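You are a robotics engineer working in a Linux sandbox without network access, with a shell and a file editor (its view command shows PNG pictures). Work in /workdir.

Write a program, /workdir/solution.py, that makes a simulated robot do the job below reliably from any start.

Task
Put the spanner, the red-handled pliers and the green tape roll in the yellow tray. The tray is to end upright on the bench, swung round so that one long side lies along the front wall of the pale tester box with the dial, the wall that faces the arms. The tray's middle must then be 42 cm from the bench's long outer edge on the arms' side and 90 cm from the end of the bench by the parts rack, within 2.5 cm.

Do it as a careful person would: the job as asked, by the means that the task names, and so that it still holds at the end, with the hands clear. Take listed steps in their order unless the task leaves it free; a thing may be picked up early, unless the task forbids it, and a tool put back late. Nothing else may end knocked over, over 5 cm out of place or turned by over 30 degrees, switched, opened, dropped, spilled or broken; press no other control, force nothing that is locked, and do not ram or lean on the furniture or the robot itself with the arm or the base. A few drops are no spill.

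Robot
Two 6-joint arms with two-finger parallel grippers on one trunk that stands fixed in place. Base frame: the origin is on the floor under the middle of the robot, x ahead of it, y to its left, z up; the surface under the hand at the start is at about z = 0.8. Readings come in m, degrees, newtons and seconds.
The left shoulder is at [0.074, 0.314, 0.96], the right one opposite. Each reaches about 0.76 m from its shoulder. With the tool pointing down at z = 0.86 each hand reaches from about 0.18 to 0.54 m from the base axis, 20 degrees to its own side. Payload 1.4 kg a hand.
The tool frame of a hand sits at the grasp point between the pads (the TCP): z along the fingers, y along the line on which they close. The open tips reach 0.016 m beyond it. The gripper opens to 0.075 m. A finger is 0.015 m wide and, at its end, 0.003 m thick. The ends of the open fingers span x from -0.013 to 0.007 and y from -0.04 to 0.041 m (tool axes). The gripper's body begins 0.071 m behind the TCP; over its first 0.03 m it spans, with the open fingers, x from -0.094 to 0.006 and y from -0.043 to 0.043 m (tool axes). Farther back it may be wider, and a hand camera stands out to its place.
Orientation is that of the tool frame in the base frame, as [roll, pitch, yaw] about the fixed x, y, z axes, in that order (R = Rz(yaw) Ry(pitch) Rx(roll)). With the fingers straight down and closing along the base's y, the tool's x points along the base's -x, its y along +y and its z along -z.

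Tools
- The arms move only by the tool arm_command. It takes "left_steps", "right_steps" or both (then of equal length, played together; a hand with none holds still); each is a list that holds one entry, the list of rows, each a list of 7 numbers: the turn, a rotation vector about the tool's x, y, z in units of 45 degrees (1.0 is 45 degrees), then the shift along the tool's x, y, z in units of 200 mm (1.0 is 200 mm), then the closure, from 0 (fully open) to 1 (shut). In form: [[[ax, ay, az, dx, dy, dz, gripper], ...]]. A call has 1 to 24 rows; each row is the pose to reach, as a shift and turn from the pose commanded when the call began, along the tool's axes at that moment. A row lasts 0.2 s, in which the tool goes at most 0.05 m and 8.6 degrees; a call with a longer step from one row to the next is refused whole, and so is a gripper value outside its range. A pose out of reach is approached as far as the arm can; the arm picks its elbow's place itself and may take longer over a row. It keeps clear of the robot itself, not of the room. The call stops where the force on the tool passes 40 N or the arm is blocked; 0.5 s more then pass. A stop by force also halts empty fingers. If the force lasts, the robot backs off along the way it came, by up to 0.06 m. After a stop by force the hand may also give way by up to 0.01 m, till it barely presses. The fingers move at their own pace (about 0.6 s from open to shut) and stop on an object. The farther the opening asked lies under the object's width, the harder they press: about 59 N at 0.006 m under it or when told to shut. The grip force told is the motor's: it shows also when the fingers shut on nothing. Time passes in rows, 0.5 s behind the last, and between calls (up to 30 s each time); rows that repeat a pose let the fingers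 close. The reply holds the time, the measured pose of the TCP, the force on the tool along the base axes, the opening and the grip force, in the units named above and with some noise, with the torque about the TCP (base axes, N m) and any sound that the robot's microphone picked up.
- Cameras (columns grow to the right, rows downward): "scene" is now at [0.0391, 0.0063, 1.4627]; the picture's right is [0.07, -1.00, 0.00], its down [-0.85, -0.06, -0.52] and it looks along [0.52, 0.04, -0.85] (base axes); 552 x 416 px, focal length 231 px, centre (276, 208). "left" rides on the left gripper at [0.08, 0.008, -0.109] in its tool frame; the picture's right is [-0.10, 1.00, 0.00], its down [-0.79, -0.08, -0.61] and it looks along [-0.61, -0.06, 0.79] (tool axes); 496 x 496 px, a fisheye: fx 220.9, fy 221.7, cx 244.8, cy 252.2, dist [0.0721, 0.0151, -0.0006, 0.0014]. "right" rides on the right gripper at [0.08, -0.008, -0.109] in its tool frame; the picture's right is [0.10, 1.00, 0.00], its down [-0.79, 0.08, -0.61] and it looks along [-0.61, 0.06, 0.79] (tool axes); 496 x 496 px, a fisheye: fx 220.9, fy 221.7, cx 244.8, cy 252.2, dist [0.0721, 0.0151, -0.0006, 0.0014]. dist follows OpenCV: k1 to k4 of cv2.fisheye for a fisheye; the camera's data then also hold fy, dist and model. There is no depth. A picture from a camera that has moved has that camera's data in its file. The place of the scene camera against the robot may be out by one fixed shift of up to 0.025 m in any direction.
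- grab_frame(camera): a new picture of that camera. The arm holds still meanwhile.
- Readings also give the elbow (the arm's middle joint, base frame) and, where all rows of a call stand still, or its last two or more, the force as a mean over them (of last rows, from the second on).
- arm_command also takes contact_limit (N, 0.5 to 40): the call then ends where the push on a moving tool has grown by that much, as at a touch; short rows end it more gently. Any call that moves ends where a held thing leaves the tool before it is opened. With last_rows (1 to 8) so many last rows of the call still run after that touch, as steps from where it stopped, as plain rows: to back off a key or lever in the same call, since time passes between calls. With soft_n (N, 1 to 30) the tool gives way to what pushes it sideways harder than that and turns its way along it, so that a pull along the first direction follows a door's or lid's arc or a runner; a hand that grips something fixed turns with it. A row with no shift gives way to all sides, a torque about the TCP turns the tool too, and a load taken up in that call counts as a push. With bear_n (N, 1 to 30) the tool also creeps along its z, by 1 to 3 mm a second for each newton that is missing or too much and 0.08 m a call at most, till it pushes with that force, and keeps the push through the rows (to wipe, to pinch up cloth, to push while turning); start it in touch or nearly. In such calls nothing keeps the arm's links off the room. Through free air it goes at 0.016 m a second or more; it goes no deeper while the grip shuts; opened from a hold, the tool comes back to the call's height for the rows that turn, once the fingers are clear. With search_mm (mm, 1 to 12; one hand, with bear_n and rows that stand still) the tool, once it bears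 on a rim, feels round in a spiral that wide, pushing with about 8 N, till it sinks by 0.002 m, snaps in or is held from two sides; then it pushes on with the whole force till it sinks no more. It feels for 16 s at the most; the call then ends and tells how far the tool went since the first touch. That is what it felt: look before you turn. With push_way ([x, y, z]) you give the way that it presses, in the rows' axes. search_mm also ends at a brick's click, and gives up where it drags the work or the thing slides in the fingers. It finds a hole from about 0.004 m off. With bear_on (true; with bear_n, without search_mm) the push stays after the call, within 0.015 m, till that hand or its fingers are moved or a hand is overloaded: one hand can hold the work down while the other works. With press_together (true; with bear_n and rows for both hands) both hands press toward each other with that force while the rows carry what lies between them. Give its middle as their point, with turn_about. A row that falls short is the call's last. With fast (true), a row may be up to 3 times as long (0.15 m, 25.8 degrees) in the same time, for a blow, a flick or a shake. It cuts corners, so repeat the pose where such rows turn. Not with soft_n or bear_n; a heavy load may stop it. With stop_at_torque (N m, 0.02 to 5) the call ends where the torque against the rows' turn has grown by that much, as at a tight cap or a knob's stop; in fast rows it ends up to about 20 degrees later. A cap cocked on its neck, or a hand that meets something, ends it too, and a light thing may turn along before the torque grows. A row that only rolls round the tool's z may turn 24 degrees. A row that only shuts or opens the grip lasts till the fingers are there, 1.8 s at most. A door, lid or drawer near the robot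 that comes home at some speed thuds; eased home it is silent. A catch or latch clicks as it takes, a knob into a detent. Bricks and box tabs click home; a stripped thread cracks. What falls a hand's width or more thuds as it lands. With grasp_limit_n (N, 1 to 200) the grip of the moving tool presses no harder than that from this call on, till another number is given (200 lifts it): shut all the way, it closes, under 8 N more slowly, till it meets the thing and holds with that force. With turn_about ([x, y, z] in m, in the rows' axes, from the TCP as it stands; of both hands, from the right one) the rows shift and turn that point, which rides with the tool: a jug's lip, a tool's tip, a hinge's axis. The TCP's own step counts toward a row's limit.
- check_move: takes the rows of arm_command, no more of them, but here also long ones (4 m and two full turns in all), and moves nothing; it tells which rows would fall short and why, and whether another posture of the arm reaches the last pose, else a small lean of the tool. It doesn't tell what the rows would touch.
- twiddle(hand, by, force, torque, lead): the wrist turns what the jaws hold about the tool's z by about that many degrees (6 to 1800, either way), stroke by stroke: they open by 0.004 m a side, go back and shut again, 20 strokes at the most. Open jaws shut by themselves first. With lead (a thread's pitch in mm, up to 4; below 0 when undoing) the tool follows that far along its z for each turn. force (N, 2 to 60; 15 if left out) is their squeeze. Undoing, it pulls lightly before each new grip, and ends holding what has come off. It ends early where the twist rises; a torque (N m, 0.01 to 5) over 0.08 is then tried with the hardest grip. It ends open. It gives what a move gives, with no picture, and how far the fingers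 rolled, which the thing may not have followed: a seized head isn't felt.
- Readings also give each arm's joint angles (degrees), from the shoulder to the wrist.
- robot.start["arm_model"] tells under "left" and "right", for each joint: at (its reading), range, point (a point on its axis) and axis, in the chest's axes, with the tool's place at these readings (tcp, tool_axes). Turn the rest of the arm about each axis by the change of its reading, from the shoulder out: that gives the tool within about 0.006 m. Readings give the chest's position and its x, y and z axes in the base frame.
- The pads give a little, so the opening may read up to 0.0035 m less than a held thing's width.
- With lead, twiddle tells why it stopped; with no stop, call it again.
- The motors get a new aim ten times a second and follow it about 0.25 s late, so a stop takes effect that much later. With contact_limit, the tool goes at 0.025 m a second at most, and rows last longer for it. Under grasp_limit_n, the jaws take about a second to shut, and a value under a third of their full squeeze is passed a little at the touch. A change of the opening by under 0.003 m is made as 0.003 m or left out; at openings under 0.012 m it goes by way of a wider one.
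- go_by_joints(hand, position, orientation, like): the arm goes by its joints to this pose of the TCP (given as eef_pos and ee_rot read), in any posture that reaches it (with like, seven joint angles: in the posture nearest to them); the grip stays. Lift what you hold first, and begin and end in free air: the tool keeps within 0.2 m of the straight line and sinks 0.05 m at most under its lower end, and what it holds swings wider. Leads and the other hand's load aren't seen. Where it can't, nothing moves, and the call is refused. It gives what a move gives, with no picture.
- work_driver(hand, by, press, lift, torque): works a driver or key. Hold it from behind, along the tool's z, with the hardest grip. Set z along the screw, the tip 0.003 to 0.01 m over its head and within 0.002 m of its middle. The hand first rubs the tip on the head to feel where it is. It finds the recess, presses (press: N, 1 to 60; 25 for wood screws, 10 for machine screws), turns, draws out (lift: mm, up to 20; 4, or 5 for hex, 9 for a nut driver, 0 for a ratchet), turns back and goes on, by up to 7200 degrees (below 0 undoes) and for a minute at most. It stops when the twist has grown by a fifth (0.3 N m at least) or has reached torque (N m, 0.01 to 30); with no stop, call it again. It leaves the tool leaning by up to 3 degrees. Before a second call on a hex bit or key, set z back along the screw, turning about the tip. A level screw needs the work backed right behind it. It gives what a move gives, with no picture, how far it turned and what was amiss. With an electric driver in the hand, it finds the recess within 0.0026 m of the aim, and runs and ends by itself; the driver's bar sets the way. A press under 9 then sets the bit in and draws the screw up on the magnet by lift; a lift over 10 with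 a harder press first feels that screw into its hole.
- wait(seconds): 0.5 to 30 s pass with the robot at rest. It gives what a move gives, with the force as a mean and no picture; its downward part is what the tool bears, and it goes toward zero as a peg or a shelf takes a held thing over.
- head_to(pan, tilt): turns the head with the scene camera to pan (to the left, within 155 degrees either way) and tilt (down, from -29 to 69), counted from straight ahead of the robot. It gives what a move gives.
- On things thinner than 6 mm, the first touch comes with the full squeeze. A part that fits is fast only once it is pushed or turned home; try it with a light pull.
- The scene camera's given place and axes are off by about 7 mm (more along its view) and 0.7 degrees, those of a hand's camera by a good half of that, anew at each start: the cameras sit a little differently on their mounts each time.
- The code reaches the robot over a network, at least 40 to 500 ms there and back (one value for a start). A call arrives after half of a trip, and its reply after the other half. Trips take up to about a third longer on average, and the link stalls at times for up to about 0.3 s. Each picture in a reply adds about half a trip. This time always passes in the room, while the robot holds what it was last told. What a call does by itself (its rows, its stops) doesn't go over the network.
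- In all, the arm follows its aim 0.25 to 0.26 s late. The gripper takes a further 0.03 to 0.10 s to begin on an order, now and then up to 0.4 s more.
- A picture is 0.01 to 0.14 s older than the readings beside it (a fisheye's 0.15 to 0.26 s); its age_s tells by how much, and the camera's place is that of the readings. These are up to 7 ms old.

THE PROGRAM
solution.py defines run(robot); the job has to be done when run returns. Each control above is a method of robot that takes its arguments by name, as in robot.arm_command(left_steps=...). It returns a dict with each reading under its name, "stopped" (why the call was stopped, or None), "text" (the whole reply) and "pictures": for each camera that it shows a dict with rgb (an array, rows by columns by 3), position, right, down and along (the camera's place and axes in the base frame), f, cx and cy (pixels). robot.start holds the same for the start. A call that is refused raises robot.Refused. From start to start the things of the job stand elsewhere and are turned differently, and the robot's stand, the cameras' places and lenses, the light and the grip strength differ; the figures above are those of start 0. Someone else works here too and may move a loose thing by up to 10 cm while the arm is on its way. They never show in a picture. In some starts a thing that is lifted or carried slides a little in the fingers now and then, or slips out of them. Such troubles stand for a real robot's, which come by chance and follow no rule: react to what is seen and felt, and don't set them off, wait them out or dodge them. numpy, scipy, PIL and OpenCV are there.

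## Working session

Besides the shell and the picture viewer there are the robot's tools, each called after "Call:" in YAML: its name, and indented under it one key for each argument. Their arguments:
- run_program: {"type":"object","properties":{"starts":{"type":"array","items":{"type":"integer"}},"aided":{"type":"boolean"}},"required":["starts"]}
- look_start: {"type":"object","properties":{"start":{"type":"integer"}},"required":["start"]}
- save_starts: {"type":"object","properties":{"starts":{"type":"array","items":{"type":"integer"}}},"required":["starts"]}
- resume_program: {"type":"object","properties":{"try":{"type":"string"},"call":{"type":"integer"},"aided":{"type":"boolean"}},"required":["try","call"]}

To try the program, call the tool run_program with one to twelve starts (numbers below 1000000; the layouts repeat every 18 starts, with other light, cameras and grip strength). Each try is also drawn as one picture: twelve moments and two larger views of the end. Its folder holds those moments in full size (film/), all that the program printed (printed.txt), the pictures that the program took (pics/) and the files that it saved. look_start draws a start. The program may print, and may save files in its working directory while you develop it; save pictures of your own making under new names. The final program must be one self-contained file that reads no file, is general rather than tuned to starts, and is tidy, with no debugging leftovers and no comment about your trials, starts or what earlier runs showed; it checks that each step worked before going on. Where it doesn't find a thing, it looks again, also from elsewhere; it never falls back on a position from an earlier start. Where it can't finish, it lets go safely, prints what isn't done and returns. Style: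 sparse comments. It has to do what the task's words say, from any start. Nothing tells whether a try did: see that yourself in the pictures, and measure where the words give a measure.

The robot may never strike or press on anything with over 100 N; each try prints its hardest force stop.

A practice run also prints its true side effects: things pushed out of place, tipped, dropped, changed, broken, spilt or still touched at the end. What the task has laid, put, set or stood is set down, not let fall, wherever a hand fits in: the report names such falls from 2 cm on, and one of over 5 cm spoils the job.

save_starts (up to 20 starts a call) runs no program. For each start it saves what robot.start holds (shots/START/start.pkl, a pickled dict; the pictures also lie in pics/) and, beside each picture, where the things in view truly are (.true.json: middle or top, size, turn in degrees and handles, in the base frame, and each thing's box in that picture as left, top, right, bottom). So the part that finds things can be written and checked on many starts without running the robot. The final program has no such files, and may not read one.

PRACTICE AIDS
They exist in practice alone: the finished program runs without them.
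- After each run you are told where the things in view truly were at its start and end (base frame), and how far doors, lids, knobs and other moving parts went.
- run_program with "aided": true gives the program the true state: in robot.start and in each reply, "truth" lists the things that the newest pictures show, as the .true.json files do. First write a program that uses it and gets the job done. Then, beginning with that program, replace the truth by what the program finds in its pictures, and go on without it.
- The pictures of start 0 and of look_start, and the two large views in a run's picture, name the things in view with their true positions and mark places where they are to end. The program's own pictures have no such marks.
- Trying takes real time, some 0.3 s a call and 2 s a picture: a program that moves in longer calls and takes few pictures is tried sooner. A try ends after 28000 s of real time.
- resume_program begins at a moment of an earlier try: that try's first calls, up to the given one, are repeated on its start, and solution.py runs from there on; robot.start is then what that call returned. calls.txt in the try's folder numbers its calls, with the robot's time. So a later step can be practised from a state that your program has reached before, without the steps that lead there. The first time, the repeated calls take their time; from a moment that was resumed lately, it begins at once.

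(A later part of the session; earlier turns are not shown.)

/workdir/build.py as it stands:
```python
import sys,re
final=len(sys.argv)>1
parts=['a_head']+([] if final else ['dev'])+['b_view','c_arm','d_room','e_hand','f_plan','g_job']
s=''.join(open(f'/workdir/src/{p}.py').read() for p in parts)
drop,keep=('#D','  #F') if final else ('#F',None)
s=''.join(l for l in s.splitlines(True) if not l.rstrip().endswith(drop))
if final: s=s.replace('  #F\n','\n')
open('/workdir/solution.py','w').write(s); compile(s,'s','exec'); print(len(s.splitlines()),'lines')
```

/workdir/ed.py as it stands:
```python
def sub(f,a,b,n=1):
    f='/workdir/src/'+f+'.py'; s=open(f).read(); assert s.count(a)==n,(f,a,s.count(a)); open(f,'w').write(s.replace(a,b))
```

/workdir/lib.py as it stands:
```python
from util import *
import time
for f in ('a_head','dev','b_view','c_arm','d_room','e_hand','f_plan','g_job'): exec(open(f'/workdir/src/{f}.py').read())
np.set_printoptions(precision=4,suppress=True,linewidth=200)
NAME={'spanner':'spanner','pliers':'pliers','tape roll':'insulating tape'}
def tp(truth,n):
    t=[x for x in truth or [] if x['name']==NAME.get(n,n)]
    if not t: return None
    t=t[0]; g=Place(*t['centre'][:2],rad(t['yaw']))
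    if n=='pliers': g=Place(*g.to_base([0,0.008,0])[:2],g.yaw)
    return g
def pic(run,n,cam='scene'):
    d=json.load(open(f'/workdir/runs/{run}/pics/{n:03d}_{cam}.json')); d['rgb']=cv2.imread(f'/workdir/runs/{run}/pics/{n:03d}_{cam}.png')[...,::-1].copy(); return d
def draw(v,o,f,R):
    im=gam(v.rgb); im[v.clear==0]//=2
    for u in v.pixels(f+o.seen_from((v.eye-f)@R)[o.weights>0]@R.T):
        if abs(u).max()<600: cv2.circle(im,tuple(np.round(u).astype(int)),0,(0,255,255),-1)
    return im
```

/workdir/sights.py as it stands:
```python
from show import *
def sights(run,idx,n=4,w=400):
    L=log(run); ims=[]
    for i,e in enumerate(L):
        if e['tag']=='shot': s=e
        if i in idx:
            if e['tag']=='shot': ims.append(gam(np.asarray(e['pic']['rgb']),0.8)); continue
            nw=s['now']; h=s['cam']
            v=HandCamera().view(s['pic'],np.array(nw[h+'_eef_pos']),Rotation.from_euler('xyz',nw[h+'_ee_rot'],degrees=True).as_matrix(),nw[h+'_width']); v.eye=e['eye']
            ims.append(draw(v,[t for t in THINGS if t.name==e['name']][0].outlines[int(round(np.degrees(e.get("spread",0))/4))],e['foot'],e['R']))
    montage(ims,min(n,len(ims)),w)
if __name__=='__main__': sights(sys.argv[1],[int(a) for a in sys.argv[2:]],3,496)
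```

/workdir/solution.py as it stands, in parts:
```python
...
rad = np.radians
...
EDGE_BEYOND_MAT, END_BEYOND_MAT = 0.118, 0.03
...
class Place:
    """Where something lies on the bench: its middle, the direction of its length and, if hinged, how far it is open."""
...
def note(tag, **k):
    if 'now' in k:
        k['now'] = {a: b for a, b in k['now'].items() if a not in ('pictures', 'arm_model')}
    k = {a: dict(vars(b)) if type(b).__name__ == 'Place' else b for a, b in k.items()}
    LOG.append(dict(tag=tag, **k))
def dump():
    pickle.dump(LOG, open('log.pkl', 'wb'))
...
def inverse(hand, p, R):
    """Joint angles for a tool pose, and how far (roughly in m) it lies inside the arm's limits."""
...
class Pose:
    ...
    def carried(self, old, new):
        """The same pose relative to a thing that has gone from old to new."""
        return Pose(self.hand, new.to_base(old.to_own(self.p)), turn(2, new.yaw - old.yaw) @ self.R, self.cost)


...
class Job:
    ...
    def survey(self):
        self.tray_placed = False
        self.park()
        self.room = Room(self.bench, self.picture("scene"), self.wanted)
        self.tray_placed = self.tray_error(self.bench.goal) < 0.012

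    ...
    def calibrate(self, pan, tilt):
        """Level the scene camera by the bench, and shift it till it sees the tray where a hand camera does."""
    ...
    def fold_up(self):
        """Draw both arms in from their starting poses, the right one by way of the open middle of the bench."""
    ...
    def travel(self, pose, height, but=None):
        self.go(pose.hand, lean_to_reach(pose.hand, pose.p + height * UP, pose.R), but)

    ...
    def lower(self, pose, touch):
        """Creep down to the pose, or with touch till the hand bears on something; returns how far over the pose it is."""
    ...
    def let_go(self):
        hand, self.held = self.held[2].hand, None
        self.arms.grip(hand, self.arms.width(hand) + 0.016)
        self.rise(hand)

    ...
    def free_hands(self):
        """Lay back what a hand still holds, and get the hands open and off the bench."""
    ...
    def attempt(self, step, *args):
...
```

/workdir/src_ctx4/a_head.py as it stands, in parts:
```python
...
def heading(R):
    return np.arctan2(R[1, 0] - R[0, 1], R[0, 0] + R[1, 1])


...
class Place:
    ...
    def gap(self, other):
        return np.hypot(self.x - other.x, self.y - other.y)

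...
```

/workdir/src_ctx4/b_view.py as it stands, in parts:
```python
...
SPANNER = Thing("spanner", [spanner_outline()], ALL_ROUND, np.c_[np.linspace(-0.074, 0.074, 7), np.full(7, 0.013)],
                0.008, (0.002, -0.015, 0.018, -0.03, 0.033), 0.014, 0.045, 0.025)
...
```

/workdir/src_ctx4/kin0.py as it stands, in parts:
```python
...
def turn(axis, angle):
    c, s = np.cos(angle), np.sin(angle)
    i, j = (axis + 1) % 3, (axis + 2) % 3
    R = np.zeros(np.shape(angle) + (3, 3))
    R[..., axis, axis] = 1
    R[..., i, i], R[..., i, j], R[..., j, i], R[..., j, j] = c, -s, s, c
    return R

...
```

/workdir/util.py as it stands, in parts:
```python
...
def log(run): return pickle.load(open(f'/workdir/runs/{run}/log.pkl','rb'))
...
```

```bash
cd /workdir && python3 sights.py 024_start81 30 36 41 64 70 78; python3 show.py 024_start81 263 310 | grep -v shot | cut -c1-110 | head -30
```

```text
263 scene spanner [0.350 0.382] 16 s0.62
264 547s l n24 [0.252 0.136 1.096] (-40 23 0) w0.0638 F[-3, 1, -5]   
265 550s l n11 [0.436 -0.018 1.002] (-40 24 0) w0.0638 F[2, -3, 2]   
267 tray [0.454 -0.043 0.791] -60 s0.64 q0.93
268 contents seen=0.99 area=[15.720 27.080 17.000]
269 556s l n15 [0.402 0.252 1.000] (-8 3 0) w0.0638 F[-2, -1, 1]   
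271 sight#47 spanner [0.419 0.255 0.816] -10 s0.22 q0.00 e0.03
272 sight#47 spanner [0.329 0.371 0.793] 15 s0.64 q0.92 e0.26
273 GRASP left [0.328 0.373 0.817] (15 0 -14) c10.2
274 shift now_cost=0.1 best_cost=0.5 then=0.3 best=[0.453 -0.045 -1.036 0.800 0.000]
275 563s l n3 [0.403 0.252 0.998] (-7 3 0) w0.0449 F[1, 0, 0]   
276 565s l n7 [0.330 0.374 0.924] (15 -1 -14) w0.0449 F[4, 1, 0]   
278 sight#48 spanner [0.347 0.356 0.792] 18 s0.80 q0.92 e0.03
279 570s l n14 [0.348 0.359 0.887] (18 1 -14) w0.0449 F[0, 1, 1] B  
280 574s l n14 [0.347 0.357 0.847] (18 0 -14) w0.0449 F[0, 1, 1] B  
281 575s l n3 [0.347 0.358 0.835] (18 0 -14) w0.0449 F[-2, 1, 2]   
283 sight#49 spanner [0.352 0.363 0.793] 17 s0.66 q0.73 e0.03
284 sight#49 spanner [0.352 0.363 0.793] 17 s0.59 q0.73 e0.14
285 580s l n3 [0.348 0.362 0.833] (18 -1 -14) w0.0449 F[-3, -2, 0]   
287 sight#50 spanner [0.351 0.364 0.795] 18 s0.68 q0.77 e0.03
288 583s l n3 [0.350 0.367 0.836] (18 -1 -14) w0.0449 F[-2, -2, 1]   
290 sight#51 spanner [0.352 0.363 0.794] 18 s0.73 q0.80 e0.03
291 588s l n8 [0.354 0.369 0.822] (17 1 -14) w0.0449 F[2, 3, 5] B  
292 589s l n4 [0.354 0.369 0.822] (17 1 -14) w0.0449 F[1, 1, 6] B  
294 sight#52 spanner [0.353 0.363 0.794] 18 s0.70 q0.78 e0.12
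295 593s l n3 [0.354 0.369 0.820] (18 1 -14) w0.0125 F[1, 0, 7]   
296 596s l n9 [0.351 0.367 0.927] (18 -1 -14) w0.0122 F[-2, 0, -4]   
297 597s l n2 [0.354 0.369 0.942] (18 -1 -14) w0.0122 F[0, -1, -3]   
298 RELEASE left [0.478 -0.058 0.821] (71 1 -14) c4.6
299 602s l n21 [0.475 -0.056 0.960] (71 0 -17) w0.0122 F[-9, 8, -4]   
```

View /workdir/v/a.png

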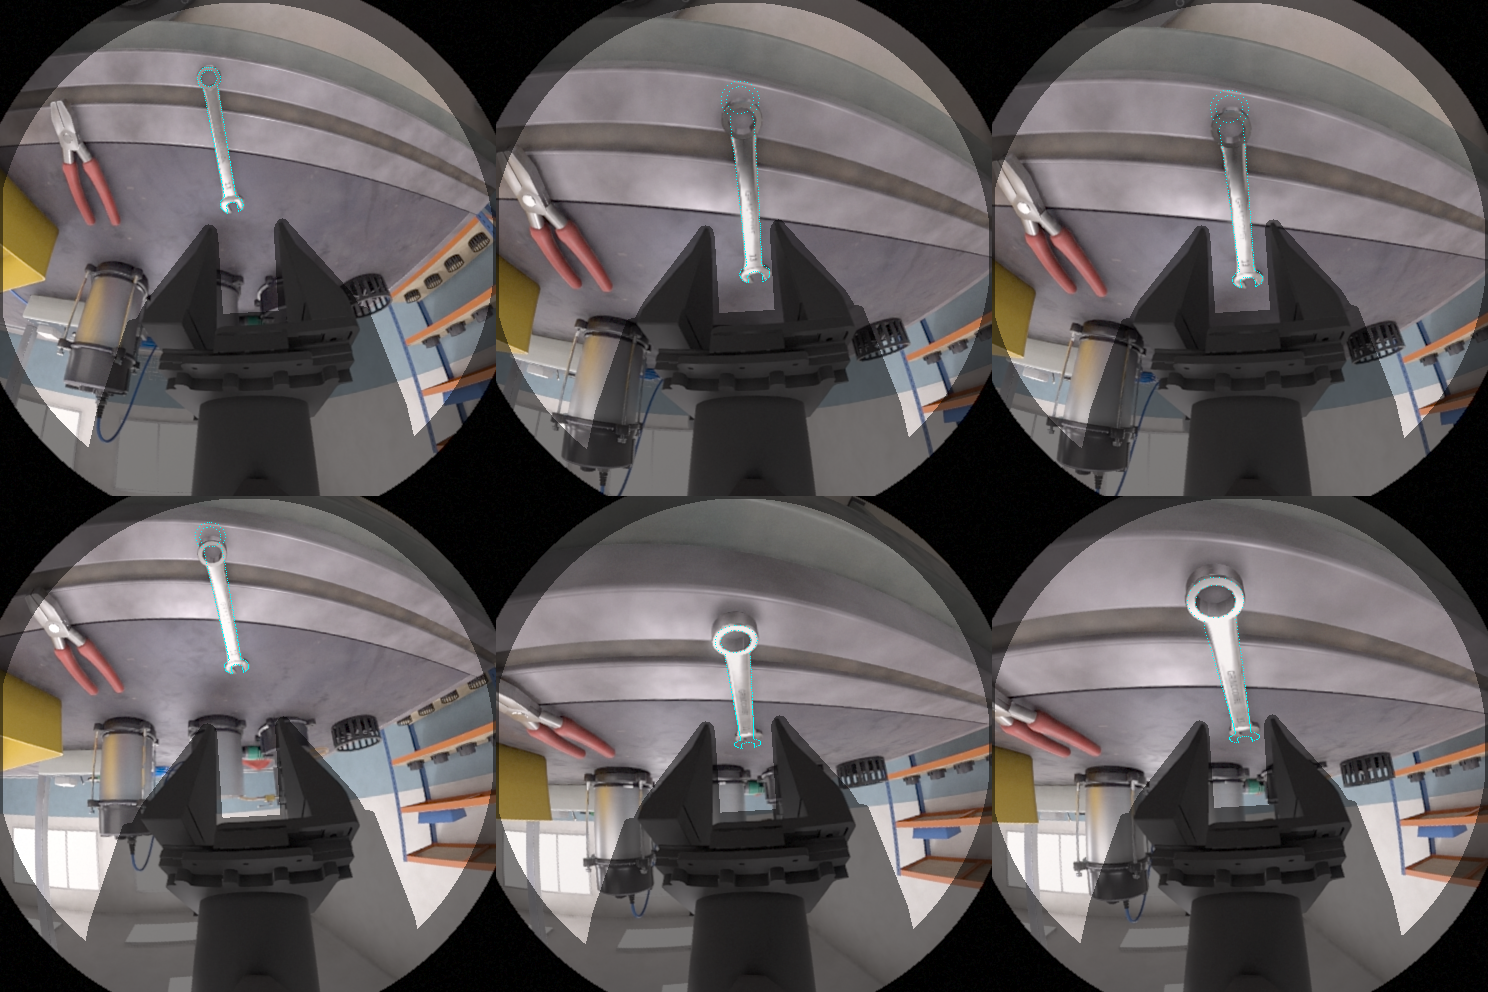

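```bash
cd /workdir && cat > t36.py <<'E'
from lib import *
import glob,os
rows=[]
for d in sorted(glob.glob('runs/0[12]*')):
    run=os.path.basename(d)
    if not os.path.exists(d+'/log.pkl') or run<'017': continue
    L=log(run); prev=None; first=True
    for i,e in enumerate(L):
        if e['tag']=='grasp': prev=None
        if e['tag']=='sight' and e['extent']<0.03:
            if prev is not None and (e['support']<0.72 or e['score']<0.55):
                d_=e['foot']-prev['foot']; own=d_@turn(2,heading(prev['R']))
                last=L[i+1]['tag']=='move' and 'bear_n' not in L[i+1]['options'] and L[i+1]['n']==3 or L[i+2]['tag']=='move' and L[i+2]['n']==3 and L[i+1]['tag']=='sight' and 'bear_n' not in L[i+2]['options']
                rows.append((e['name'][:2],run[4:],i,'s%.2f q%.2f along %3.0f across %3.0f z%.3f'%(e['score'],e['support'],own[0]*1e3,own[1]*1e3,e['foot'][2])))
            prev=e if e['support']>0.5 else prev
for r in sorted(rows):
    if r[0]=='sp': print(*r)
E
python3 t36.py
```

```text
sp start27 39 s0.55 q0.73 along  -1 across  -1 z0.790
sp start28 36 s0.16 q0.08 along  24 across  22 z0.791
sp start30 36 s0.56 q0.69 along  16 across   1 z0.783
sp start30 65 s0.53 q0.66 along  14 across  -0 z0.781
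sp start30 180 s0.54 q0.83 along   6 across   0 z0.798
sp start30 183 s0.52 q0.83 along  -1 across   1 z0.799
sp start45 44 s0.56 q0.63 along  -4 across   3 z0.795
sp start45 48 s0.57 q0.61 along   1 across  -0 z0.793
sp start45 54 s0.56 q0.57 along   2 across   0 z0.791
sp start48 36 s0.45 q0.54 along  48 across   1 z0.797
sp start55 41 s0.51 q0.58 along  -0 across  -0 z0.803
sp start59 35 s0.38 q0.44 along -49 across  22 z0.803
sp start59 62 s0.72 q0.68 along   4 across  -3 z0.806
sp start63 40 s0.58 q0.71 along   0 across   1 z0.788
sp start63 49 s0.66 q0.71 along   0 across   0 z0.789
sp start66 36 s0.61 q0.70 along   9 across   1 z0.787
sp start66 45 s0.62 q0.68 along   1 across   1 z0.788
sp start67 40 s0.68 q0.61 along   2 across   1 z0.805
sp start71 35 s0.18 q0.05 along   1 across   4 z0.812
sp start71 64 s0.67 q0.70 along -51 across   2 z0.791
sp start71 182 s0.72 q0.68 along  -1 across   0 z0.797
sp start73 39 s0.51 q0.54 along   0 across  -0 z0.798
sp start74 80 s0.70 q0.62 along   0 across  -1 z0.796
sp start74 214 s0.69 q0.64 along   1 across  -2 z0.800
sp start77 44 s0.80 q0.68 along   2 across  -1 z0.806
sp start78 40 s0.73 q0.69 along   4 across   0 z0.803
sp start80 35 s0.26 q0.10 along -18 across  27 z0.805
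sp start81 36 s0.55 q0.65 along  -2 across   7 z0.791
sp start81 40 s0.48 q0.47 along   7 across  -6 z0.789
sp start81 57 s0.29 q0.00 along  48 across -128 z0.816
sp start81 70 s0.54 q0.71 along  25 across   3 z0.786
sp start81 74 s0.57 q0.65 along   0 across   1 z0.784
sp start81 78 s0.58 q0.59 along  -5 across   0 z0.790
sp start81 271 s0.22 q0.00 along   3 across 555 z0.816
sp start84 36 s0.68 q0.71 along   9 across   0 z0.789
sp start84 40 s0.54 q0.70 along   3 across  -1 z0.787
sp start91 35 s0.12 q0.00 along   6 across  -3 z0.804
sp start94 35 s0.21 q0.00 along -16 across -20 z0.808
```

```bash
cd /workdir && python3 - <<'E'
from ed import sub
sub('g_job','''    least = 0.35 if thing is not SPANNER and score > 0.65 else 0.6
    return place if score > 0.4 and support > least else None
''','''    # Less of the outline will do for a clear colour, or just where the thing is expected.
    likely = (score > 0.65 and thing is not SPANNER) or (score > 0.45 and place.gap(about) < 0.03)
    return place if score > 0.4 and support > (0.38 if likely else 0.6) else None
''')
E
python3 build.py
```

```text
1262 lines
```

Call:
run_program:
  starts: [92,93,95,96,97,98,99,100,101,102,103,104]

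```text
start 92: the program ran to its end; ended at 453 s after 175 calls; force stops 0; side effects: none; picture: runs/025_start92/film.png
truly, at the start (base frame, m): spanner middle [0.43, 0.353, 0.804], turned 143.0 degrees; parts tray middle [0.47, -0.03, 0.845], turned -65.0 degrees; pliers middle [0.38, 0.201, 0.808], turned -2.0 degrees; insulating tape middle [0.407, -0.27, 0.809], turned 43.0 degrees; bench end top [0.82, 0.22, 0.8], turned -90.0 degrees; long bolt middle [0.368, -0.397, 0.893], turned -86.0 degrees; long bolt middle [0.275, -0.404, 0.893], turned -86.0 degrees; finished motor middle [0.325, -0.447, 0.875], turned -86.0 degrees; tub at the bench end middle [0.54, -0.27, 0.821], turned -90.0 degrees; motor cover middle [0.325, -0.447, 0.996], turned -86.0 degrees; long bolt middle [0.573, 0.247, 0.898], turned -90.0 degrees; pump cord middle [0.475, -0.452, 1.021]; long bolt middle [0.282, -0.497, 0.893], turned -86.0 degrees; long bolt middle [0.573, 0.153, 0.898], turned -90.0 degrees; open motor middle [0.62, 0.38, 0.875], turned -90.0 degrees; waiting motor middle [0.62, 0.2, 0.875], turned -90.0 degrees
truly, at the end (base frame, m): spanner middle [0.653, -0.02, 0.808], turned -128.0 degrees; parts tray middle [0.645, -0.041, 0.845], turned -90.0 degrees; pliers middle [0.639, -0.051, 0.816], turned -58.0 degrees; insulating tape middle [0.657, -0.051, 0.832], turned 45.0 degrees; motor cover middle [0.325, -0.447, 0.996], turned -86.0 degrees; long bolt middle [0.275, -0.404, 0.893], turned -86.0 degrees; long bolt middle [0.282, -0.497, 0.893], turned -86.0 degrees; long bolt middle [0.27, -0.538, 0.893], turned -82.0 degrees; motor cover middle [0.323, -0.578, 0.996], turned -82.0 degrees; finished motor middle [0.325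, -0.447, 0.875], turned -86.0 degrees; long bolt middle [0.368, -0.397, 0.893], turned -86.0 degrees; long bolt middle [0.283, -0.631, 0.893], turned -82.0 degrees; long bolt middle [0.271, -0.654, 0.893], turned -93.0 degrees; finished motor middle [0.323, -0.578, 0.875], turned -82.0 degrees; pump cord middle [0.475, -0.452, 1.021]; motor cover middle [0.315, -0.703, 0.996], turned -93.0 degrees
truly, parts that move: test button slides from 0 (shut) to 4 (open) mm: -0 at the start, -0 to -0 on the way, -0 at the end
Setback: a move was stopped: stopped in row 9 (left hand): the held thing left the tool; the commanded pose is now the measured one.

start 93: the program ran to its end; ended at 347 s after 145 calls; force stops 0; side effects: none; picture: runs/025_start93/film.png
truly, at the start (base frame, m): spanner middle [0.514, 0.352, 0.804], turned -99.0 degrees; parts tray middle [0.52, 0.02, 0.845], turned -65.0 degrees; pliers middle [0.375, 0.243, 0.808], turned -14.0 degrees; insulating tape middle [0.362, -0.286, 0.809], turned -102.0 degrees; bench end top [0.87, 0.27, 0.8], turned -90.0 degrees; long bolt middle [0.418, -0.347, 0.893], turned -86.0 degrees; tub at the bench end middle [0.59, -0.22, 0.821], turned -90.0 degrees; finished motor middle [0.375, -0.397, 0.875], turned -86.0 degrees; pump cord middle [0.525, -0.402, 1.021]; long bolt middle [0.325, -0.354, 0.893], turned -86.0 degrees; motor cover middle [0.375, -0.397, 0.996], turned -86.0 degrees; long bolt middle [0.32, -0.488, 0.893], turned -82.0 degrees; finished motor middle [0.373, -0.528, 0.875], turned -82.0 degrees; motor cover middle [0.373, -0.528, 0.996], turned -82.0 degrees; pump cord middle [0.554, -0.567, 0.987]; screw tub middle [0.611, -0.558, 0.817], turned -90.0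 degrees
truly, at the end (base frame, m): spanner middle [0.687, 0.028, 0.808], turned -122.0 degrees; parts tray middle [0.691, 0.012, 0.845], turned -89.0 degrees; pliers middle [0.703, -0.005, 0.814], turned -74.0 degrees; insulating tape middle [0.693, -0.066, 0.82], turned -50.0 degrees; motor cover middle [0.375, -0.397, 0.996], turned -86.0 degrees; long bolt middle [0.332, -0.447, 0.893], turned -86.0 degrees; long bolt middle [0.325, -0.354, 0.893], turned -86.0 degrees; long bolt middle [0.32, -0.488, 0.893], turned -82.0 degrees; motor cover middle [0.373, -0.528, 0.996], turned -82.0 degrees; long bolt middle [0.333, -0.581, 0.893], turned -82.0 degrees; finished motor middle [0.375, -0.397, 0.875], turned -86.0 degrees; long bolt middle [0.321, -0.604, 0.893], turned -93.0 degrees; long bolt middle [0.413, -0.475, 0.893], turned -82.0 degrees; finished motor middle [0.373, -0.528, 0.875], turned -82.0 degrees; long bolt middle [0.418, -0.347, 0.893], turned -86.0 degrees; motor cover middle [0.365, -0.653, 0.996], turned -93.0 degrees
truly, parts that move: tester switch turns from 0 (shut) to 44 (open) degrees: -0 at the start, -0 to -0 on the way, -0 at the end; test button slides from 0 (shut) to 4 (open) mm: -0 at the start, -0 to -0 on the way, -0 at the end

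start 95: the program ran to its end; ended at 428 s after 164 calls; force stops 0; side effects: none; picture: runs/025_start95/film.png
truly, at the start (base frame, m): spanner middle [0.472, 0.439, 0.804], turned -129.0 degrees; parts tray middle [0.52, 0.02, 0.845], turned -65.0 degrees; pliers middle [0.466, 0.249, 0.808], turned -2.0 degrees; insulating tape middle [0.407, -0.224, 0.809], turned -56.0 degrees; bench end top [0.87, 0.27, 0.8], turned -90.0 degrees; long bolt middle [0.418, -0.347, 0.893], turned -86.0 degrees; tub at the bench end middle [0.59, -0.22, 0.821], turned -90.0 degrees; finished motor middle [0.375, -0.397, 0.875], turned -86.0 degrees; pump cord middle [0.525, -0.402, 1.021]; long bolt middle [0.325, -0.354, 0.893], turned -86.0 degrees; motor cover middle [0.375, -0.397, 0.996], turned -86.0 degrees; finished motor middle [0.373, -0.528, 0.875], turned -82.0 degrees; motor cover middle [0.373, -0.528, 0.996], turned -82.0 degrees; pump cord middle [0.554, -0.567, 0.987]; screw tub middle [0.611, -0.558, 0.817], turned -90.0 degrees; waiting motor's plug middle [0.782, -0.19, 0.812], turned -91.0 degrees
truly, at the end (base frame, m): spanner middle [0.69, 0.02, 0.808], turned -117.0 degrees; parts tray middle [0.696, 0.011, 0.845], turned -90.0 degrees; pliers middle [0.672, -0.01, 0.817], turned -67.0 degrees; insulating tape middle [0.712, -0.001, 0.827], turned -114.0 degrees; motor cover middle [0.375, -0.397, 0.996], turned -86.0 degrees; long bolt middle [0.32, -0.488, 0.893], turned -82.0 degrees; long bolt middle [0.332, -0.447, 0.893], turned -86.0 degrees; long bolt middle [0.325, -0.354, 0.893], turned -86.0 degrees; motor cover middle [0.373, -0.528, 0.996], turned -82.0 degrees; long bolt middle [0.333, -0.581, 0.893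], turned -82.0 degrees; long bolt middle [0.321, -0.604, 0.893], turned -93.0 degrees; finished motor middle [0.375, -0.397, 0.875], turned -86.0 degrees; long bolt middle [0.413, -0.475, 0.893], turned -82.0 degrees; finished motor middle [0.373, -0.528, 0.875], turned -82.0 degrees; long bolt middle [0.418, -0.347, 0.893], turned -86.0 degrees; motor cover middle [0.365, -0.653, 0.996], turned -93.0 degrees
truly, parts that move: tester switch turns from 0 (shut) to 44 (open) degrees: -0 at the start, -0 to -0 on the way, -0 at the end; test button slides from 0 (shut) to 4 (open) mm: -0 at the start, -0 to -0 on the way, -0 at the end
Setback: a move was stopped: stopped in row 7 (left hand): the held thing left the tool; the commanded pose is now the measured one.

start 96: the program ran to its end; ended at 345 s after 146 calls; force stops 0; side effects: none; picture: runs/025_start96/film.png
truly, at the start (base frame, m): spanner middle [0.449, 0.426, 0.804], turned -133.0 degrees; parts tray middle [0.47, -0.03, 0.845], turned -65.0 degrees; pliers middle [0.351, 0.208, 0.808], turned -179.0 degrees; insulating tape middle [0.378, -0.3, 0.809], turned 132.0 degrees; bench end top [0.82, 0.22, 0.8], turned -90.0 degrees; long bolt middle [0.368, -0.397, 0.893], turned -86.0 degrees; long bolt middle [0.275, -0.404, 0.893], turned -86.0 degrees; tub at the bench end middle [0.54, -0.27, 0.821], turned -90.0 degrees; finished motor middle [0.325, -0.447, 0.875], turned -86.0 degrees; long bolt middle [0.573, 0.247, 0.898], turned -90.0 degrees; motor cover middle [0.325, -0.447, 0.996], turned -86.0 degrees; pump cord middle [0.475, -0.452, 1.021]; long bolt middle [0.573, 0.153, 0.898], turned -90.0 degrees; open motor middle [0.62, 0.38, 0.875], turned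 -90.0 degrees; waiting motor middle [0.62, 0.2, 0.875], turned -90.0 degrees; motor cover middle [0.62, 0.2, 0.996], turned -90.0 degrees
truly, at the end (base frame, m): spanner middle [0.644, -0.011, 0.808], turned -130.0 degrees; parts tray middle [0.646, -0.039, 0.845], turned -90.0 degrees; pliers middle [0.655, -0.035, 0.814], turned 121.0 degrees; insulating tape middle [0.642, -0.05, 0.833], turned 43.0 degrees; motor cover middle [0.325, -0.447, 0.996], turned -86.0 degrees; long bolt middle [0.275, -0.404, 0.893], turned -86.0 degrees; long bolt middle [0.282, -0.497, 0.893], turned -86.0 degrees; long bolt middle [0.27, -0.538, 0.893], turned -82.0 degrees; motor cover middle [0.323, -0.578, 0.996], turned -82.0 degrees; finished motor middle [0.325, -0.447, 0.875], turned -86.0 degrees; long bolt middle [0.368, -0.397, 0.893], turned -86.0 degrees; finished motor middle [0.323, -0.578, 0.875], turned -82.0 degrees; pump cord middle [0.475, -0.452, 1.021]; motor cover middle [0.315, -0.703, 0.996], turned -93.0 degrees; finished motor middle [0.315, -0.703, 0.875], turned -93.0 degrees; long bolt middle [0.266, -0.747, 0.893], turned -93.0 degrees
truly, parts that move: tester switch turns from 0 (shut) to 44 (open) degrees: -0 at the start, -0 to -0 on the way, -0 at the end; test button slides from 0 (shut) to 4 (open) mm: -0 at the start, -0 to -0 on the way, -0 at the end

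start 97: the program ran to its end; ended at 368 s after 158 calls; force stops 0; side effects: none; picture: runs/025_start97/film.png
truly, at the start (base frame, m): spanner middle [0.441, 0.444, 0.804], turned 56.0 degrees; parts tray middle [0.47, 0.07, 0.845], turned -65.0 degrees; pliers middle [0.4, 0.311, 0.808], turned 171.0 degrees; insulating tape middle [0.319, -0.215, 0.809], turned 102.0 degrees; bench end top [0.82, 0.32, 0.8], turned -90.0 degrees; long bolt middle [0.393, -0.303, 0.893], turned -95.0 degrees; pump cord middle [0.488, -0.364, 1.019]; long bolt middle [0.386, -0.396, 0.893], turned -95.0 degrees; tub at the bench end middle [0.54, -0.17, 0.821], turned -90.0 degrees; finished motor middle [0.343, -0.346, 0.875], turned -95.0 degrees; motor cover middle [0.343, -0.346, 0.996], turned -95.0 degrees; long bolt middle [0.363, -0.425, 0.893], turned -82.0 degrees; long bolt middle [0.3, -0.295, 0.893], turned -95.0 degrees; long bolt middle [0.293, -0.388, 0.893], turned -95.0 degrees; screw tub middle [0.561, -0.508, 0.817], turned -90.0 degrees; pump cord middle [0.504, -0.517, 0.987]
truly, at the end (base frame, m): spanner middle [0.663, 0.071, 0.808], turned -109.0 degrees; parts tray middle [0.646, 0.057, 0.845], turned -90.0 degrees; pliers middle [0.646, 0.054, 0.817], turned 120.0 degrees; insulating tape middle [0.647, 0.06, 0.833], turned -14.0 degrees; bench end top [0.82, 0.32, 0.8], turned -90.0 degrees; motor cover middle [0.323, -0.478, 0.996], turned -82.0 degrees; long bolt middle [0.27, -0.438, 0.893], turned -82.0 degrees; long bolt middle [0.293, -0.388, 0.893], turned -95.0 degrees; motor cover middle [0.343, -0.346, 0.996], turned -95.0 degrees; long bolt middle [0.283, -0.531, 0.893], turned -82.0 degrees; long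 bolt middle [0.271, -0.554, 0.893], turned -93.0 degrees; motor cover middle [0.315, -0.603, 0.996], turned -93.0 degrees; long bolt middle [0.3, -0.295, 0.893], turned -95.0 degrees; finished motor middle [0.323, -0.478, 0.875], turned -82.0 degrees; long bolt middle [0.363, -0.425, 0.893], turned -82.0 degrees; finished motor middle [0.343, -0.346, 0.875], turned -95.0 degrees
truly, parts that move: test button slides from 0 (shut) to 4 (open) mm: -0 at the start, -0 to -0 on the way, -0 at the end

start 98: the program ran to its end; ended at 691 s after 279 calls; force stops 0; side effects: none; picture: runs/025_start98/film.png
truly, at the start (base frame, m): spanner middle [0.397, 0.447, 0.804], turned 113.0 degrees; parts tray middle [0.52, 0.02, 0.845], turned -65.0 degrees; pliers middle [0.432, 0.271, 0.808], turned 148.0 degrees; insulating tape middle [0.342, -0.265, 0.809], turned -101.0 degrees; bench end top [0.87, 0.27, 0.8], turned -90.0 degrees; long bolt middle [0.418, -0.347, 0.893], turned -86.0 degrees; tub at the bench end middle [0.59, -0.22, 0.821], turned -90.0 degrees; finished motor middle [0.375, -0.397, 0.875], turned -86.0 degrees; pump cord middle [0.525, -0.402, 1.021]; motor cover middle [0.375, -0.397, 0.996], turned -86.0 degrees; long bolt middle [0.325, -0.354, 0.893], turned -86.0 degrees; long bolt middle [0.623, 0.297, 0.898], turned -90.0 degrees; long bolt middle [0.623, 0.203, 0.898], turned -90.0 degrees; finished motor middle [0.373, -0.528, 0.875], turned -82.0 degrees; motor cover middle [0.373, -0.528, 0.996], turned -82.0 degrees; waiting motor middle [0.67, 0.25, 0.875], turned -90.0 degrees
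truly, at the end (base frame, m): spanner middle [0.704, -0.008, 0.821], turned 120.0 degrees; parts tray middle [0.693, 0.011, 0.845], turned -90.0 degrees; pliers middle [0.679, 0.014, 0.812], turned -119.0 degrees; insulating tape middle [0.747, -0.002, 0.813], turned -180.0 degrees; motor cover middle [0.375, -0.397, 0.996], turned -86.0 degrees; long bolt middle [0.32, -0.488, 0.893], turned -82.0 degrees; long bolt middle [0.332, -0.447, 0.893], turned -86.0 degrees; long bolt middle [0.325, -0.354, 0.893], turned -86.0 degrees; motor cover middle [0.373, -0.528, 0.996], turned -82.0 degrees; long bolt middle [0.333, -0.581, 0.893], turned -82.0 degrees; long bolt middle [0.321, -0.604, 0.893], turned -93.0 degrees; finished motor middle [0.375, -0.397, 0.875], turned -86.0 degrees; long bolt middle [0.413, -0.475, 0.893], turned -82.0 degrees; finished motor middle [0.373, -0.528, 0.875], turned -82.0 degrees; motor cover middle [0.365, -0.653, 0.996], turned -93.0 degrees; long bolt middle [0.418, -0.347, 0.893], turned -86.0 degrees
truly, parts that move: test button slides from 0 (shut) to 4 (open) mm: -0 at the start, -0 to -0 on the way, -0 at the end
Setback: a move was stopped: stopped in row 6 (left hand): the held thing left the tool; the commanded pose is now the measured one.
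Setback: the hand camera does not show the spanner.
Setback: a move was stopped: stopped in row 5 (right hand): the held thing left the tool; the commanded pose is now the measured one.
Setback: a move was stopped: stopped in row 9 (right hand): the held thing left the tool; the commanded pose is now the measured one.
Setback: a move was stopped: stopped in row 9 (right hand): the held thing left the tool; the commanded pose is now the measured one.

start 99: the program ran to its end; ended at 380 s after 149 calls; force stops 0; side effects: none; picture: runs/025_start99/film.png
truly, at the start (base frame, m): spanner middle [0.348, 0.372, 0.804], turned 17.0 degrees; parts tray middle [0.47, -0.03, 0.845], turned -65.0 degrees; pliers middle [0.383, 0.214, 0.808], turned -176.0 degrees; insulating tape middle [0.29, -0.288, 0.809], turned 82.0 degrees; bench end top [0.82, 0.22, 0.8], turned -90.0 degrees; long bolt middle [0.368, -0.397, 0.893], turned -86.0 degrees; long bolt middle [0.275, -0.404, 0.893], turned -86.0 degrees; tub at the bench end middle [0.54, -0.27, 0.821], turned -90.0 degrees; finished motor middle [0.325, -0.447, 0.875], turned -86.0 degrees; long bolt middle [0.573, 0.247, 0.898], turned -90.0 degrees; motor cover middle [0.325, -0.447, 0.996], turned -86.0 degrees; pump cord middle [0.475, -0.452, 1.021]; long bolt middle [0.573, 0.153, 0.898], turned -90.0 degrees; open motor middle [0.62, 0.38, 0.875], turned -90.0 degrees; waiting motor middle [0.62, 0.2, 0.875], turned -90.0 degrees; motor cover middle [0.62, 0.2, 0.996], turned -90.0 degrees
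truly, at the end (base frame, m): spanner middle [0.658, -0.022, 0.808], turned -50.0 degrees; parts tray middle [0.646, -0.043, 0.845], turned -90.0 degrees; pliers middle [0.671, -0.044, 0.817], turned 62.0 degrees; insulating tape middle [0.646, -0.042, 0.833], turned -11.0 degrees; motor cover middle [0.325, -0.447, 0.996], turned -86.0 degrees; long bolt middle [0.275, -0.404, 0.893], turned -86.0 degrees; long bolt middle [0.282, -0.497, 0.893], turned -86.0 degrees; long bolt middle [0.27, -0.538, 0.893], turned -82.0 degrees; motor cover middle [0.323, -0.578, 0.996], turned -82.0 degrees; finished motor middle [0.325, -0.447, 0.875], turned -86.0 degrees; long bolt middle [0.368, -0.397, 0.893], turned -86.0 degrees; long bolt middle [0.283, -0.631, 0.893], turned -82.0 degrees; finished motor middle [0.323, -0.578, 0.875], turned -82.0 degrees; pump cord middle [0.475, -0.452, 1.021]; long bolt middle [0.271, -0.654, 0.893], turned -93.0 degrees; motor cover middle [0.315, -0.703, 0.996], turned -93.0 degrees
truly, parts that move: tester switch turns from 0 (shut) to 44 (open) degrees: -0 at the start, -0 to -0 on the way, -0 at the end; test button slides from 0 (shut) to 4 (open) mm: -0 at the start, -0 to -0 on the way, -0 at the end

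start 100: the simulator could not run this start; take another

start 101: the simulator could not run this start; take another

start 102: the program ran to its end; ended at 403 s after 161 calls; force stops 0; side effects: none; picture: runs/025_start102/film.png
truly, at the start (base frame, m): spanner middle [0.335, 0.332, 0.804], turned 2.0 degrees; parts tray middle [0.47, -0.03, 0.845], turned -65.0 degrees; pliers middle [0.421, 0.244, 0.808], turned -5.0 degrees; insulating tape middle [0.408, -0.266, 0.809], turned 177.0 degrees; bench end top [0.82, 0.22, 0.8], turned -90.0 degrees; long bolt middle [0.368, -0.397, 0.893], turned -86.0 degrees; long bolt middle [0.275, -0.404, 0.893], turned -86.0 degrees; tub at the bench end middle [0.54, -0.27, 0.821], turned -90.0 degrees; finished motor middle [0.325, -0.447, 0.875], turned -86.0 degrees; motor cover middle [0.325, -0.447, 0.996], turned -86.0 degrees; long bolt middle [0.573, 0.247, 0.898], turned -90.0 degrees; pump cord middle [0.475, -0.452, 1.021]; long bolt middle [0.573, 0.153, 0.898], turned -90.0 degrees; open motor middle [0.62, 0.38, 0.875], turned -90.0 degrees; waiting motor middle [0.62, 0.2, 0.875], turned -90.0 degrees; motor cover middle [0.62, 0.2, 0.996], turned -90.0 degrees
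truly, at the end (base frame, m): spanner middle [0.645, -0.054, 0.808], turned -119.0 degrees; parts tray middle [0.645, -0.042, 0.845], turned -90.0 degrees; pliers middle [0.642, -0.047, 0.817], turned -58.0 degrees; insulating tape middle [0.656, -0.049, 0.835], turned 158.0 degrees; motor cover middle [0.325, -0.447, 0.996], turned -86.0 degrees; long bolt middle [0.275, -0.404, 0.893], turned -86.0 degrees; long bolt middle [0.282, -0.497, 0.893], turned -86.0 degrees; long bolt middle [0.27, -0.538, 0.893], turned -82.0 degrees; motor cover middle [0.323, -0.578, 0.996], turned -82.0 degrees; finished motor middle [0.325, -0.447, 0.875], turned -86.0 degrees; long bolt middle [0.368, -0.397, 0.893], turned -86.0 degrees; long bolt middle [0.283, -0.631, 0.893], turned -82.0 degrees; finished motor middle [0.323, -0.578, 0.875], turned -82.0 degrees; long bolt middle [0.271, -0.654, 0.893], turned -93.0 degrees; pump cord middle [0.475, -0.452, 1.021]; motor cover middle [0.315, -0.703, 0.996], turned -93.0 degrees
truly, parts that move: test button slides from 0 (shut) to 4 (open) mm: -0 at the start, -0 to -0 on the way, -0 at the end
Setback: the hand camera does not show the spanner.

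start 103: the program ran to its end; ended at 454 s after 184 calls; force stops 0; side effects: none; picture: runs/025_start103/film.png
truly, at the start (base frame, m): spanner middle [0.406, 0.373, 0.804], turned -173.0 degrees; parts tray middle [0.47, -0.03, 0.845], turned -65.0 degrees; pliers middle [0.478, 0.241, 0.808], turned 86.0 degrees; insulating tape middle [0.376, -0.323, 0.809], turned -26.0 degrees; bench end top [0.82, 0.22, 0.8], turned -90.0 degrees; long bolt middle [0.368, -0.397, 0.893], turned -86.0 degrees; long bolt middle [0.275, -0.404, 0.893], turned -86.0 degrees; tub at the bench end middle [0.54, -0.27, 0.821], turned -90.0 degrees; finished motor middle [0.325, -0.447, 0.875], turned -86.0 degrees; long bolt middle [0.573, 0.247, 0.898], turned -90.0 degrees; motor cover middle [0.325, -0.447, 0.996], turned -86.0 degrees; pump cord middle [0.475, -0.452, 1.021]; long bolt middle [0.573, 0.153, 0.898], turned -90.0 degrees; open motor middle [0.62, 0.38, 0.875], turned -90.0 degrees; waiting motor middle [0.62, 0.2, 0.875], turned -90.0 degrees; motor cover middle [0.62, 0.2, 0.996], turned -90.0 degrees
truly, at the end (base frame, m): spanner middle [0.641, -0.053, 0.808], turned 61.0 degrees; parts tray middle [0.646, -0.04, 0.845], turned -90.0 degrees; pliers middle [0.655, -0.034, 0.817], turned 120.0 degrees; insulating tape middle [0.637, -0.026, 0.836], turned -126.0 degrees; motor cover middle [0.325, -0.447, 0.996], turned -86.0 degrees; long bolt middle [0.275, -0.404, 0.893], turned -86.0 degrees; long bolt middle [0.282, -0.497, 0.893], turned -86.0 degrees; long bolt middle [0.27, -0.538, 0.893], turned -82.0 degrees; motor cover middle [0.323, -0.578, 0.996], turned -82.0 degrees; finished motor middle [0.325, -0.447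, 0.875], turned -86.0 degrees; long bolt middle [0.368, -0.397, 0.893], turned -86.0 degrees; finished motor middle [0.323, -0.578, 0.875], turned -82.0 degrees; pump cord middle [0.475, -0.452, 1.021]; motor cover middle [0.315, -0.703, 0.996], turned -93.0 degrees; finished motor middle [0.315, -0.703, 0.875], turned -93.0 degrees; long bolt middle [0.266, -0.747, 0.893], turned -93.0 degrees
truly, parts that move: tester switch turns from 0 (shut) to 44 (open) degrees: -0 at the start, -0 to -0 on the way, -0 at the end; test button slides from 0 (shut) to 4 (open) mm: -0 at the start, -0 to -0 on the way, -0 at the end
Setback: the fingers missed the spanner.

start 104: the program ran to its end; ended at 367 s after 144 calls; force stops 0; side effects: none; picture: runs/025_start104/film.png
truly, at the start (base frame, m): spanner middle [0.358, 0.392, 0.804], turned -89.0 degrees; parts tray middle [0.47, -0.03, 0.845], turned -65.0 degrees; pliers middle [0.39, 0.217, 0.808], turned 174.0 degrees; insulating tape middle [0.422, -0.291, 0.809], turned -38.0 degrees; bench end top [0.82, 0.22, 0.8], turned -90.0 degrees; long bolt middle [0.368, -0.397, 0.893], turned -86.0 degrees; long bolt middle [0.275, -0.404, 0.893], turned -86.0 degrees; tub at the bench end middle [0.54, -0.27, 0.821], turned -90.0 degrees; finished motor middle [0.325, -0.447, 0.875], turned -86.0 degrees; long bolt middle [0.573, 0.247, 0.898], turned -90.0 degrees; motor cover middle [0.325, -0.447, 0.996], turned -86.0 degrees; pump cord middle [0.475, -0.452, 1.021]; long bolt middle [0.573, 0.153, 0.898], turned -90.0 degrees; open motor middle [0.62, 0.38, 0.875], turned -90.0 degrees; waiting motor middle [0.62, 0.2, 0.875], turned -90.0 degrees; motor cover middle [0.62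, 0.2, 0.996], turned -90.0 degrees
truly, at the end (base frame, m): spanner middle [0.646, -0.02, 0.808], turned -131.0 degrees; parts tray middle [0.645, -0.044, 0.845], turned -90.0 degrees; pliers middle [0.654, -0.042, 0.814], turned 120.0 degrees; insulating tape middle [0.647, -0.061, 0.833], turned -118.0 degrees; motor cover middle [0.325, -0.447, 0.996], turned -86.0 degrees; long bolt middle [0.275, -0.404, 0.893], turned -86.0 degrees; long bolt middle [0.282, -0.497, 0.893], turned -86.0 degrees; long bolt middle [0.27, -0.538, 0.893], turned -82.0 degrees; motor cover middle [0.323, -0.578, 0.996], turned -82.0 degrees; finished motor middle [0.325, -0.447, 0.875], turned -86.0 degrees; long bolt middle [0.368, -0.397, 0.893], turned -86.0 degrees; long bolt middle [0.283, -0.631, 0.893], turned -82.0 degrees; finished motor middle [0.323, -0.578, 0.875], turned -82.0 degrees; long bolt middle [0.271, -0.654, 0.893], turned -93.0 degrees; pump cord middle [0.475, -0.452, 1.021]; motor cover middle [0.315, -0.703, 0.996], turned -93.0 degrees
truly, parts that move: tester switch turns from 0 (shut) to 44 (open) degrees: -0 at the start, -0 to -0 on the way, -0 at the end; test button slides from 0 (shut) to 4 (open) mm: -0 at the start, -0 to -0 on the way, -0 at the end
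```

```bash
cd /workdir && for r in 98; do echo == $r; python3 show.py 025_start$r 0 9999 q | grep "GRASP\|scene" | cut -c1-70 | awk '!s[$2$3$4$5$6]++' | head -24; for n in $(python3 show.py 025_start$r | grep "trouble.*move" | cut -d' ' -f1); do python3 show.py 025_start$r $((n-4)) $((n)) | grep -v shot | cut -c1-90; done; done; echo == 103; n=$(python3 show.py 025_start103 | grep trouble | cut -d' ' -f1); python3 show.py 025_start103 25 $((n+9)) | grep -v shot | cut -c1-100;  echo == 102; python3 show.py 025_start102 20 60 q | grep "spanner" | cut -c1-110
```

```text
== 98
7 scene tape roll [0.352 -0.264] 0 s0.91
8 scene pliers [0.444 0.264] 148 s0.77
9 scene spanner [0.412 0.450] 112 s0.61
22 scene tape roll [0.342 -0.262] 0 s0.90
23 scene pliers [0.432 0.266] 148 s0.77
24 scene spanner [0.402 0.452] 112 s0.60
25 GRASP left [0.402 0.452 0.816] (112 0 0) c0.7
50 scene spanner [0.394 0.448] 112 s0.52
56 GRASP left [0.394 0.448 0.816] (112 0 0) c0.7
76 scene spanner [0.450 0.366] 112 s0.67
77 GRASP left [0.430 0.267 0.816] (-32 0 0) c1.4
121 scene spanner [0.450 0.368] 112 s0.76
122 GRASP right [0.342 -0.262 0.818] (45 -10 0) c0.6
148 scene tape roll [0.336 -0.264] 0 s0.88
155 GRASP right [0.336 -0.264 0.818] (45 -10 0) c0.7
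182 scene tape roll [0.340 -0.246] 0 s0.90
189 GRASP left [0.447 0.375 0.817] (-68 24 0) c1.8
237 GRASP right [0.338 -0.247 0.816] (15 0 0) c0.0
268 scene tape roll [0.336 -0.242] 0 s0.91
274 GRASP right [0.334 -0.243 0.816] (15 0 0) c0.0
39 sight#7 spanner [0.398 0.449 0.795] 112 s0.78 q0.85 e0.12
40 106s l n3 [0.393 0.448 0.815] (112 0 1) w0.0126 F[0, 1, 5]   
41 108s l n9 [0.392 0.446 0.875] (112 0 2) w0.0000 F[0, 0, -1]  stopped in row 6 (left han
139 sight#23 tape roll [0.342 -0.267 0.800] -3 s0.96 q0.95 e0.12
140 316s r n3 [0.343 -0.265 0.820] (45 -9 0) w0.0614 F[-2, 1, 4]   
141 318s r n9 [0.342 -0.266 0.871] (45 -10 0) w0.0000 F[0, 0, 0]  stopped in row 5 (right 
174 sight#29 tape roll [0.336 -0.267 0.800] -3 s0.98 q0.94 e0.12
175 382s r n3 [0.336 -0.264 0.819] (45 -9 0) w0.0611 F[0, 0, 5]   
176 385s r n9 [0.334 -0.265 0.928] (45 -10 1) w0.0000 F[-1, -1, 0]  stopped in row 9 (righ
260 sight#44 tape roll [0.340 -0.251 0.799] 0 s0.96 q0.76 e0.12
261 531s r n3 [0.341 -0.247 0.816] (15 1 1) w0.0603 F[0, 0, 5]   
262 534s r n9 [0.339 -0.248 0.930] (15 0 1) w0.0000 F[0, 1, 0]  stopped in row 9 (right ha
== 103
25 GRASP left [0.399 0.369 0.817] (8 8 0) c0.3
26 shift now_cost=0.1 best_cost=0.2 then=0.1 best=[0.466 -0.060 -1.040 0.800 0.000]
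27 81s l n3 [0.115 0.450 1.077] (70 24 0) w0.0449 F[2, 0, 2]   
28 85s l n16 [0.394 0.369 0.927] (9 8 0) w0.0449 F[-5, -1, -1]   
30 sight#5 spanner [0.412 0.374 0.805] -173 s0.92 q0.92 e0.03
31 90s l n14 [0.411 0.373 0.887] (7 9 0) w0.0449 F[0, 0, 1] B  
32 92s l n10 [0.405 0.373 0.855] (7 8 0) w0.0449 F[-3, 0, 2] B  
33 94s l n3 [0.408 0.373 0.849] (7 8 0) w0.0449 F[0, -1, 3]   
35 sight#6 spanner [0.461 0.353 0.807] -173 s0.45 q0.62 e0.03
36 sight#6 spanner [0.462 0.353 0.806] -173 s0.67 q0.63 e0.14
37 99s l n6 [0.404 0.372 0.909] (7 7 0) w0.0449 F[0, 0, -2]   
39 tray [0.469 -0.034 0.800] -65 s0.98 q1.00
40 GRASP left [0.457 0.352 0.822] (7 8 0) c1.0
41 shift now_cost=0.1 best_cost=0.2 then=0.1 best=[0.466 -0.060 -1.040 0.800 0.000]
42 102s l n3 [0.405 0.372 0.909] (7 7 0) w0.0449 F[1, -1, -2]   
43 104s l n4 [0.458 0.352 0.941] (7 9 0) w0.0449 F[-7, -1, -2]   
45 sight#8 spanner [0.466 0.353 0.805] -173 s0.95 q0.92 e0.03
46 109s l n14 [0.461 0.353 0.901] (7 8 0) w0.0449 F[0, 0, 1] B  
47 113s l n14 [0.461 0.353 0.859] (7 8 0) w0.0449 F[0, 0, 1] B  
48 114s l n3 [0.461 0.351 0.847] (7 8 0) w0.0449 F[2, 1, 2]   
50 sight#9 spanner [0.467 0.353 0.802] -174 s0.86 q0.77 e0.03
51 118s l n9 [0.462 0.352 0.825] (7 8 0) w0.0449 F[0, 0, 4] B  
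52 120s l n4 [0.462 0.352 0.824] (7 8 0) w0.0449 F[2, 1, 5] B  
54 sight#10 spanner [0.463 0.353 0.803] -173 s0.71 q0.59 e0.12
55 124s l n3 [0.462 0.352 0.822] (7 8 0) w0.0000 F[1, 0, 5]   
56 trouble text=the fingers missed the spanner
57 125s l n3 [0.462 0.352 0.823] (7 8 0) w0.0299 F[-1, 0, 1]   
58 128s l n9 [0.459 0.352 0.922] (7 7 0) w0.0299 F[-6, -1, -4]   
59 129s l n3 [0.463 0.351 0.946] (7 7 0) w0.0299 F[-6, -1, -4]   
60 133s l n17 [0.117 0.453 1.079] (70 24 0) w0.0299 F[0, 2, 4]   
62 tray [0.469 -0.034 0.800] 115 s0.95 q1.00
63 scene tape roll [0.378 -0.326] 0 s0.88
64 scene pliers [0.464 0.236] 88 s0.81
== 102
24 scene spanner [0.342 0.336] 4 s0.50
30 sight#5 spanner [0.319 0.323 0.803] 6 s0.42 q0.46 e0.03
31 sight#5 spanner [0.254 0.252 0.792] -92 s0.50 q0.36 e0.14
32 trouble text=the hand camera does not show the spanner
38 scene spanner [0.342 0.336] 4 s0.49
46 sight#8 spanner [0.443 0.259 0.817] -11 s0.27 q0.27 e0.03
47 sight#8 spanner [0.327 0.341 0.801] -1 s0.54 q0.89 e0.26
53 sight#9 spanner [0.337 0.329 0.782] 1 s0.53 q0.83 e0.03
58 sight#10 spanner [0.349 0.327 0.789] 1 s0.52 q0.48 e0.03
59 sight#10 spanner [0.279 0.395 0.797] -86 s0.46 q0.23 e0.14
```

```bash
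cd /workdir && cat > src/x_rail.py <<'E'


def run(robot):
    job = Job(robot)
    try:
        job.fold_up()
        job.calibrate(12, 52)
        job.wanted = [SPANNER]
        edge = job.bench.corner.x - EDGE_BEYOND_MAT
        targets = [(0.095, 0.42, 88), (0.035, 0.38, 92), (0.06, 0.45, 65), (0.062, 0.36, 90), (0.075, 0.42, 125), None]
        fails = 0
        while targets and fails < 6:
            job.survey()
            if not job.attempt(job.pick, SPANNER):
                fails += 1
                continue
            thing, place, grasp = job.held
            t = targets.pop(0)
            if t is None:
                job.free_hands()
                break
            options = [grasp.carried(place, Place(edge + t[0], t[1], rad(t[2] + k))) for k in (0, 180)]
            pose = max(options, key=lambda o: inverse(o.hand, o.p, o.R)[1])
            note("lay", target=t, edge=edge)
            try:
                job.travel(pose, 0.11, thing)
                job.lower(pose, touch=True)
                job.let_go()
            except Trouble as e:
                print(e)
                job.free_hands()
    finally:
        dump()
E
python3 build.py && cat src/x_rail.py >> solution.py
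```

```text
1262 lines
```

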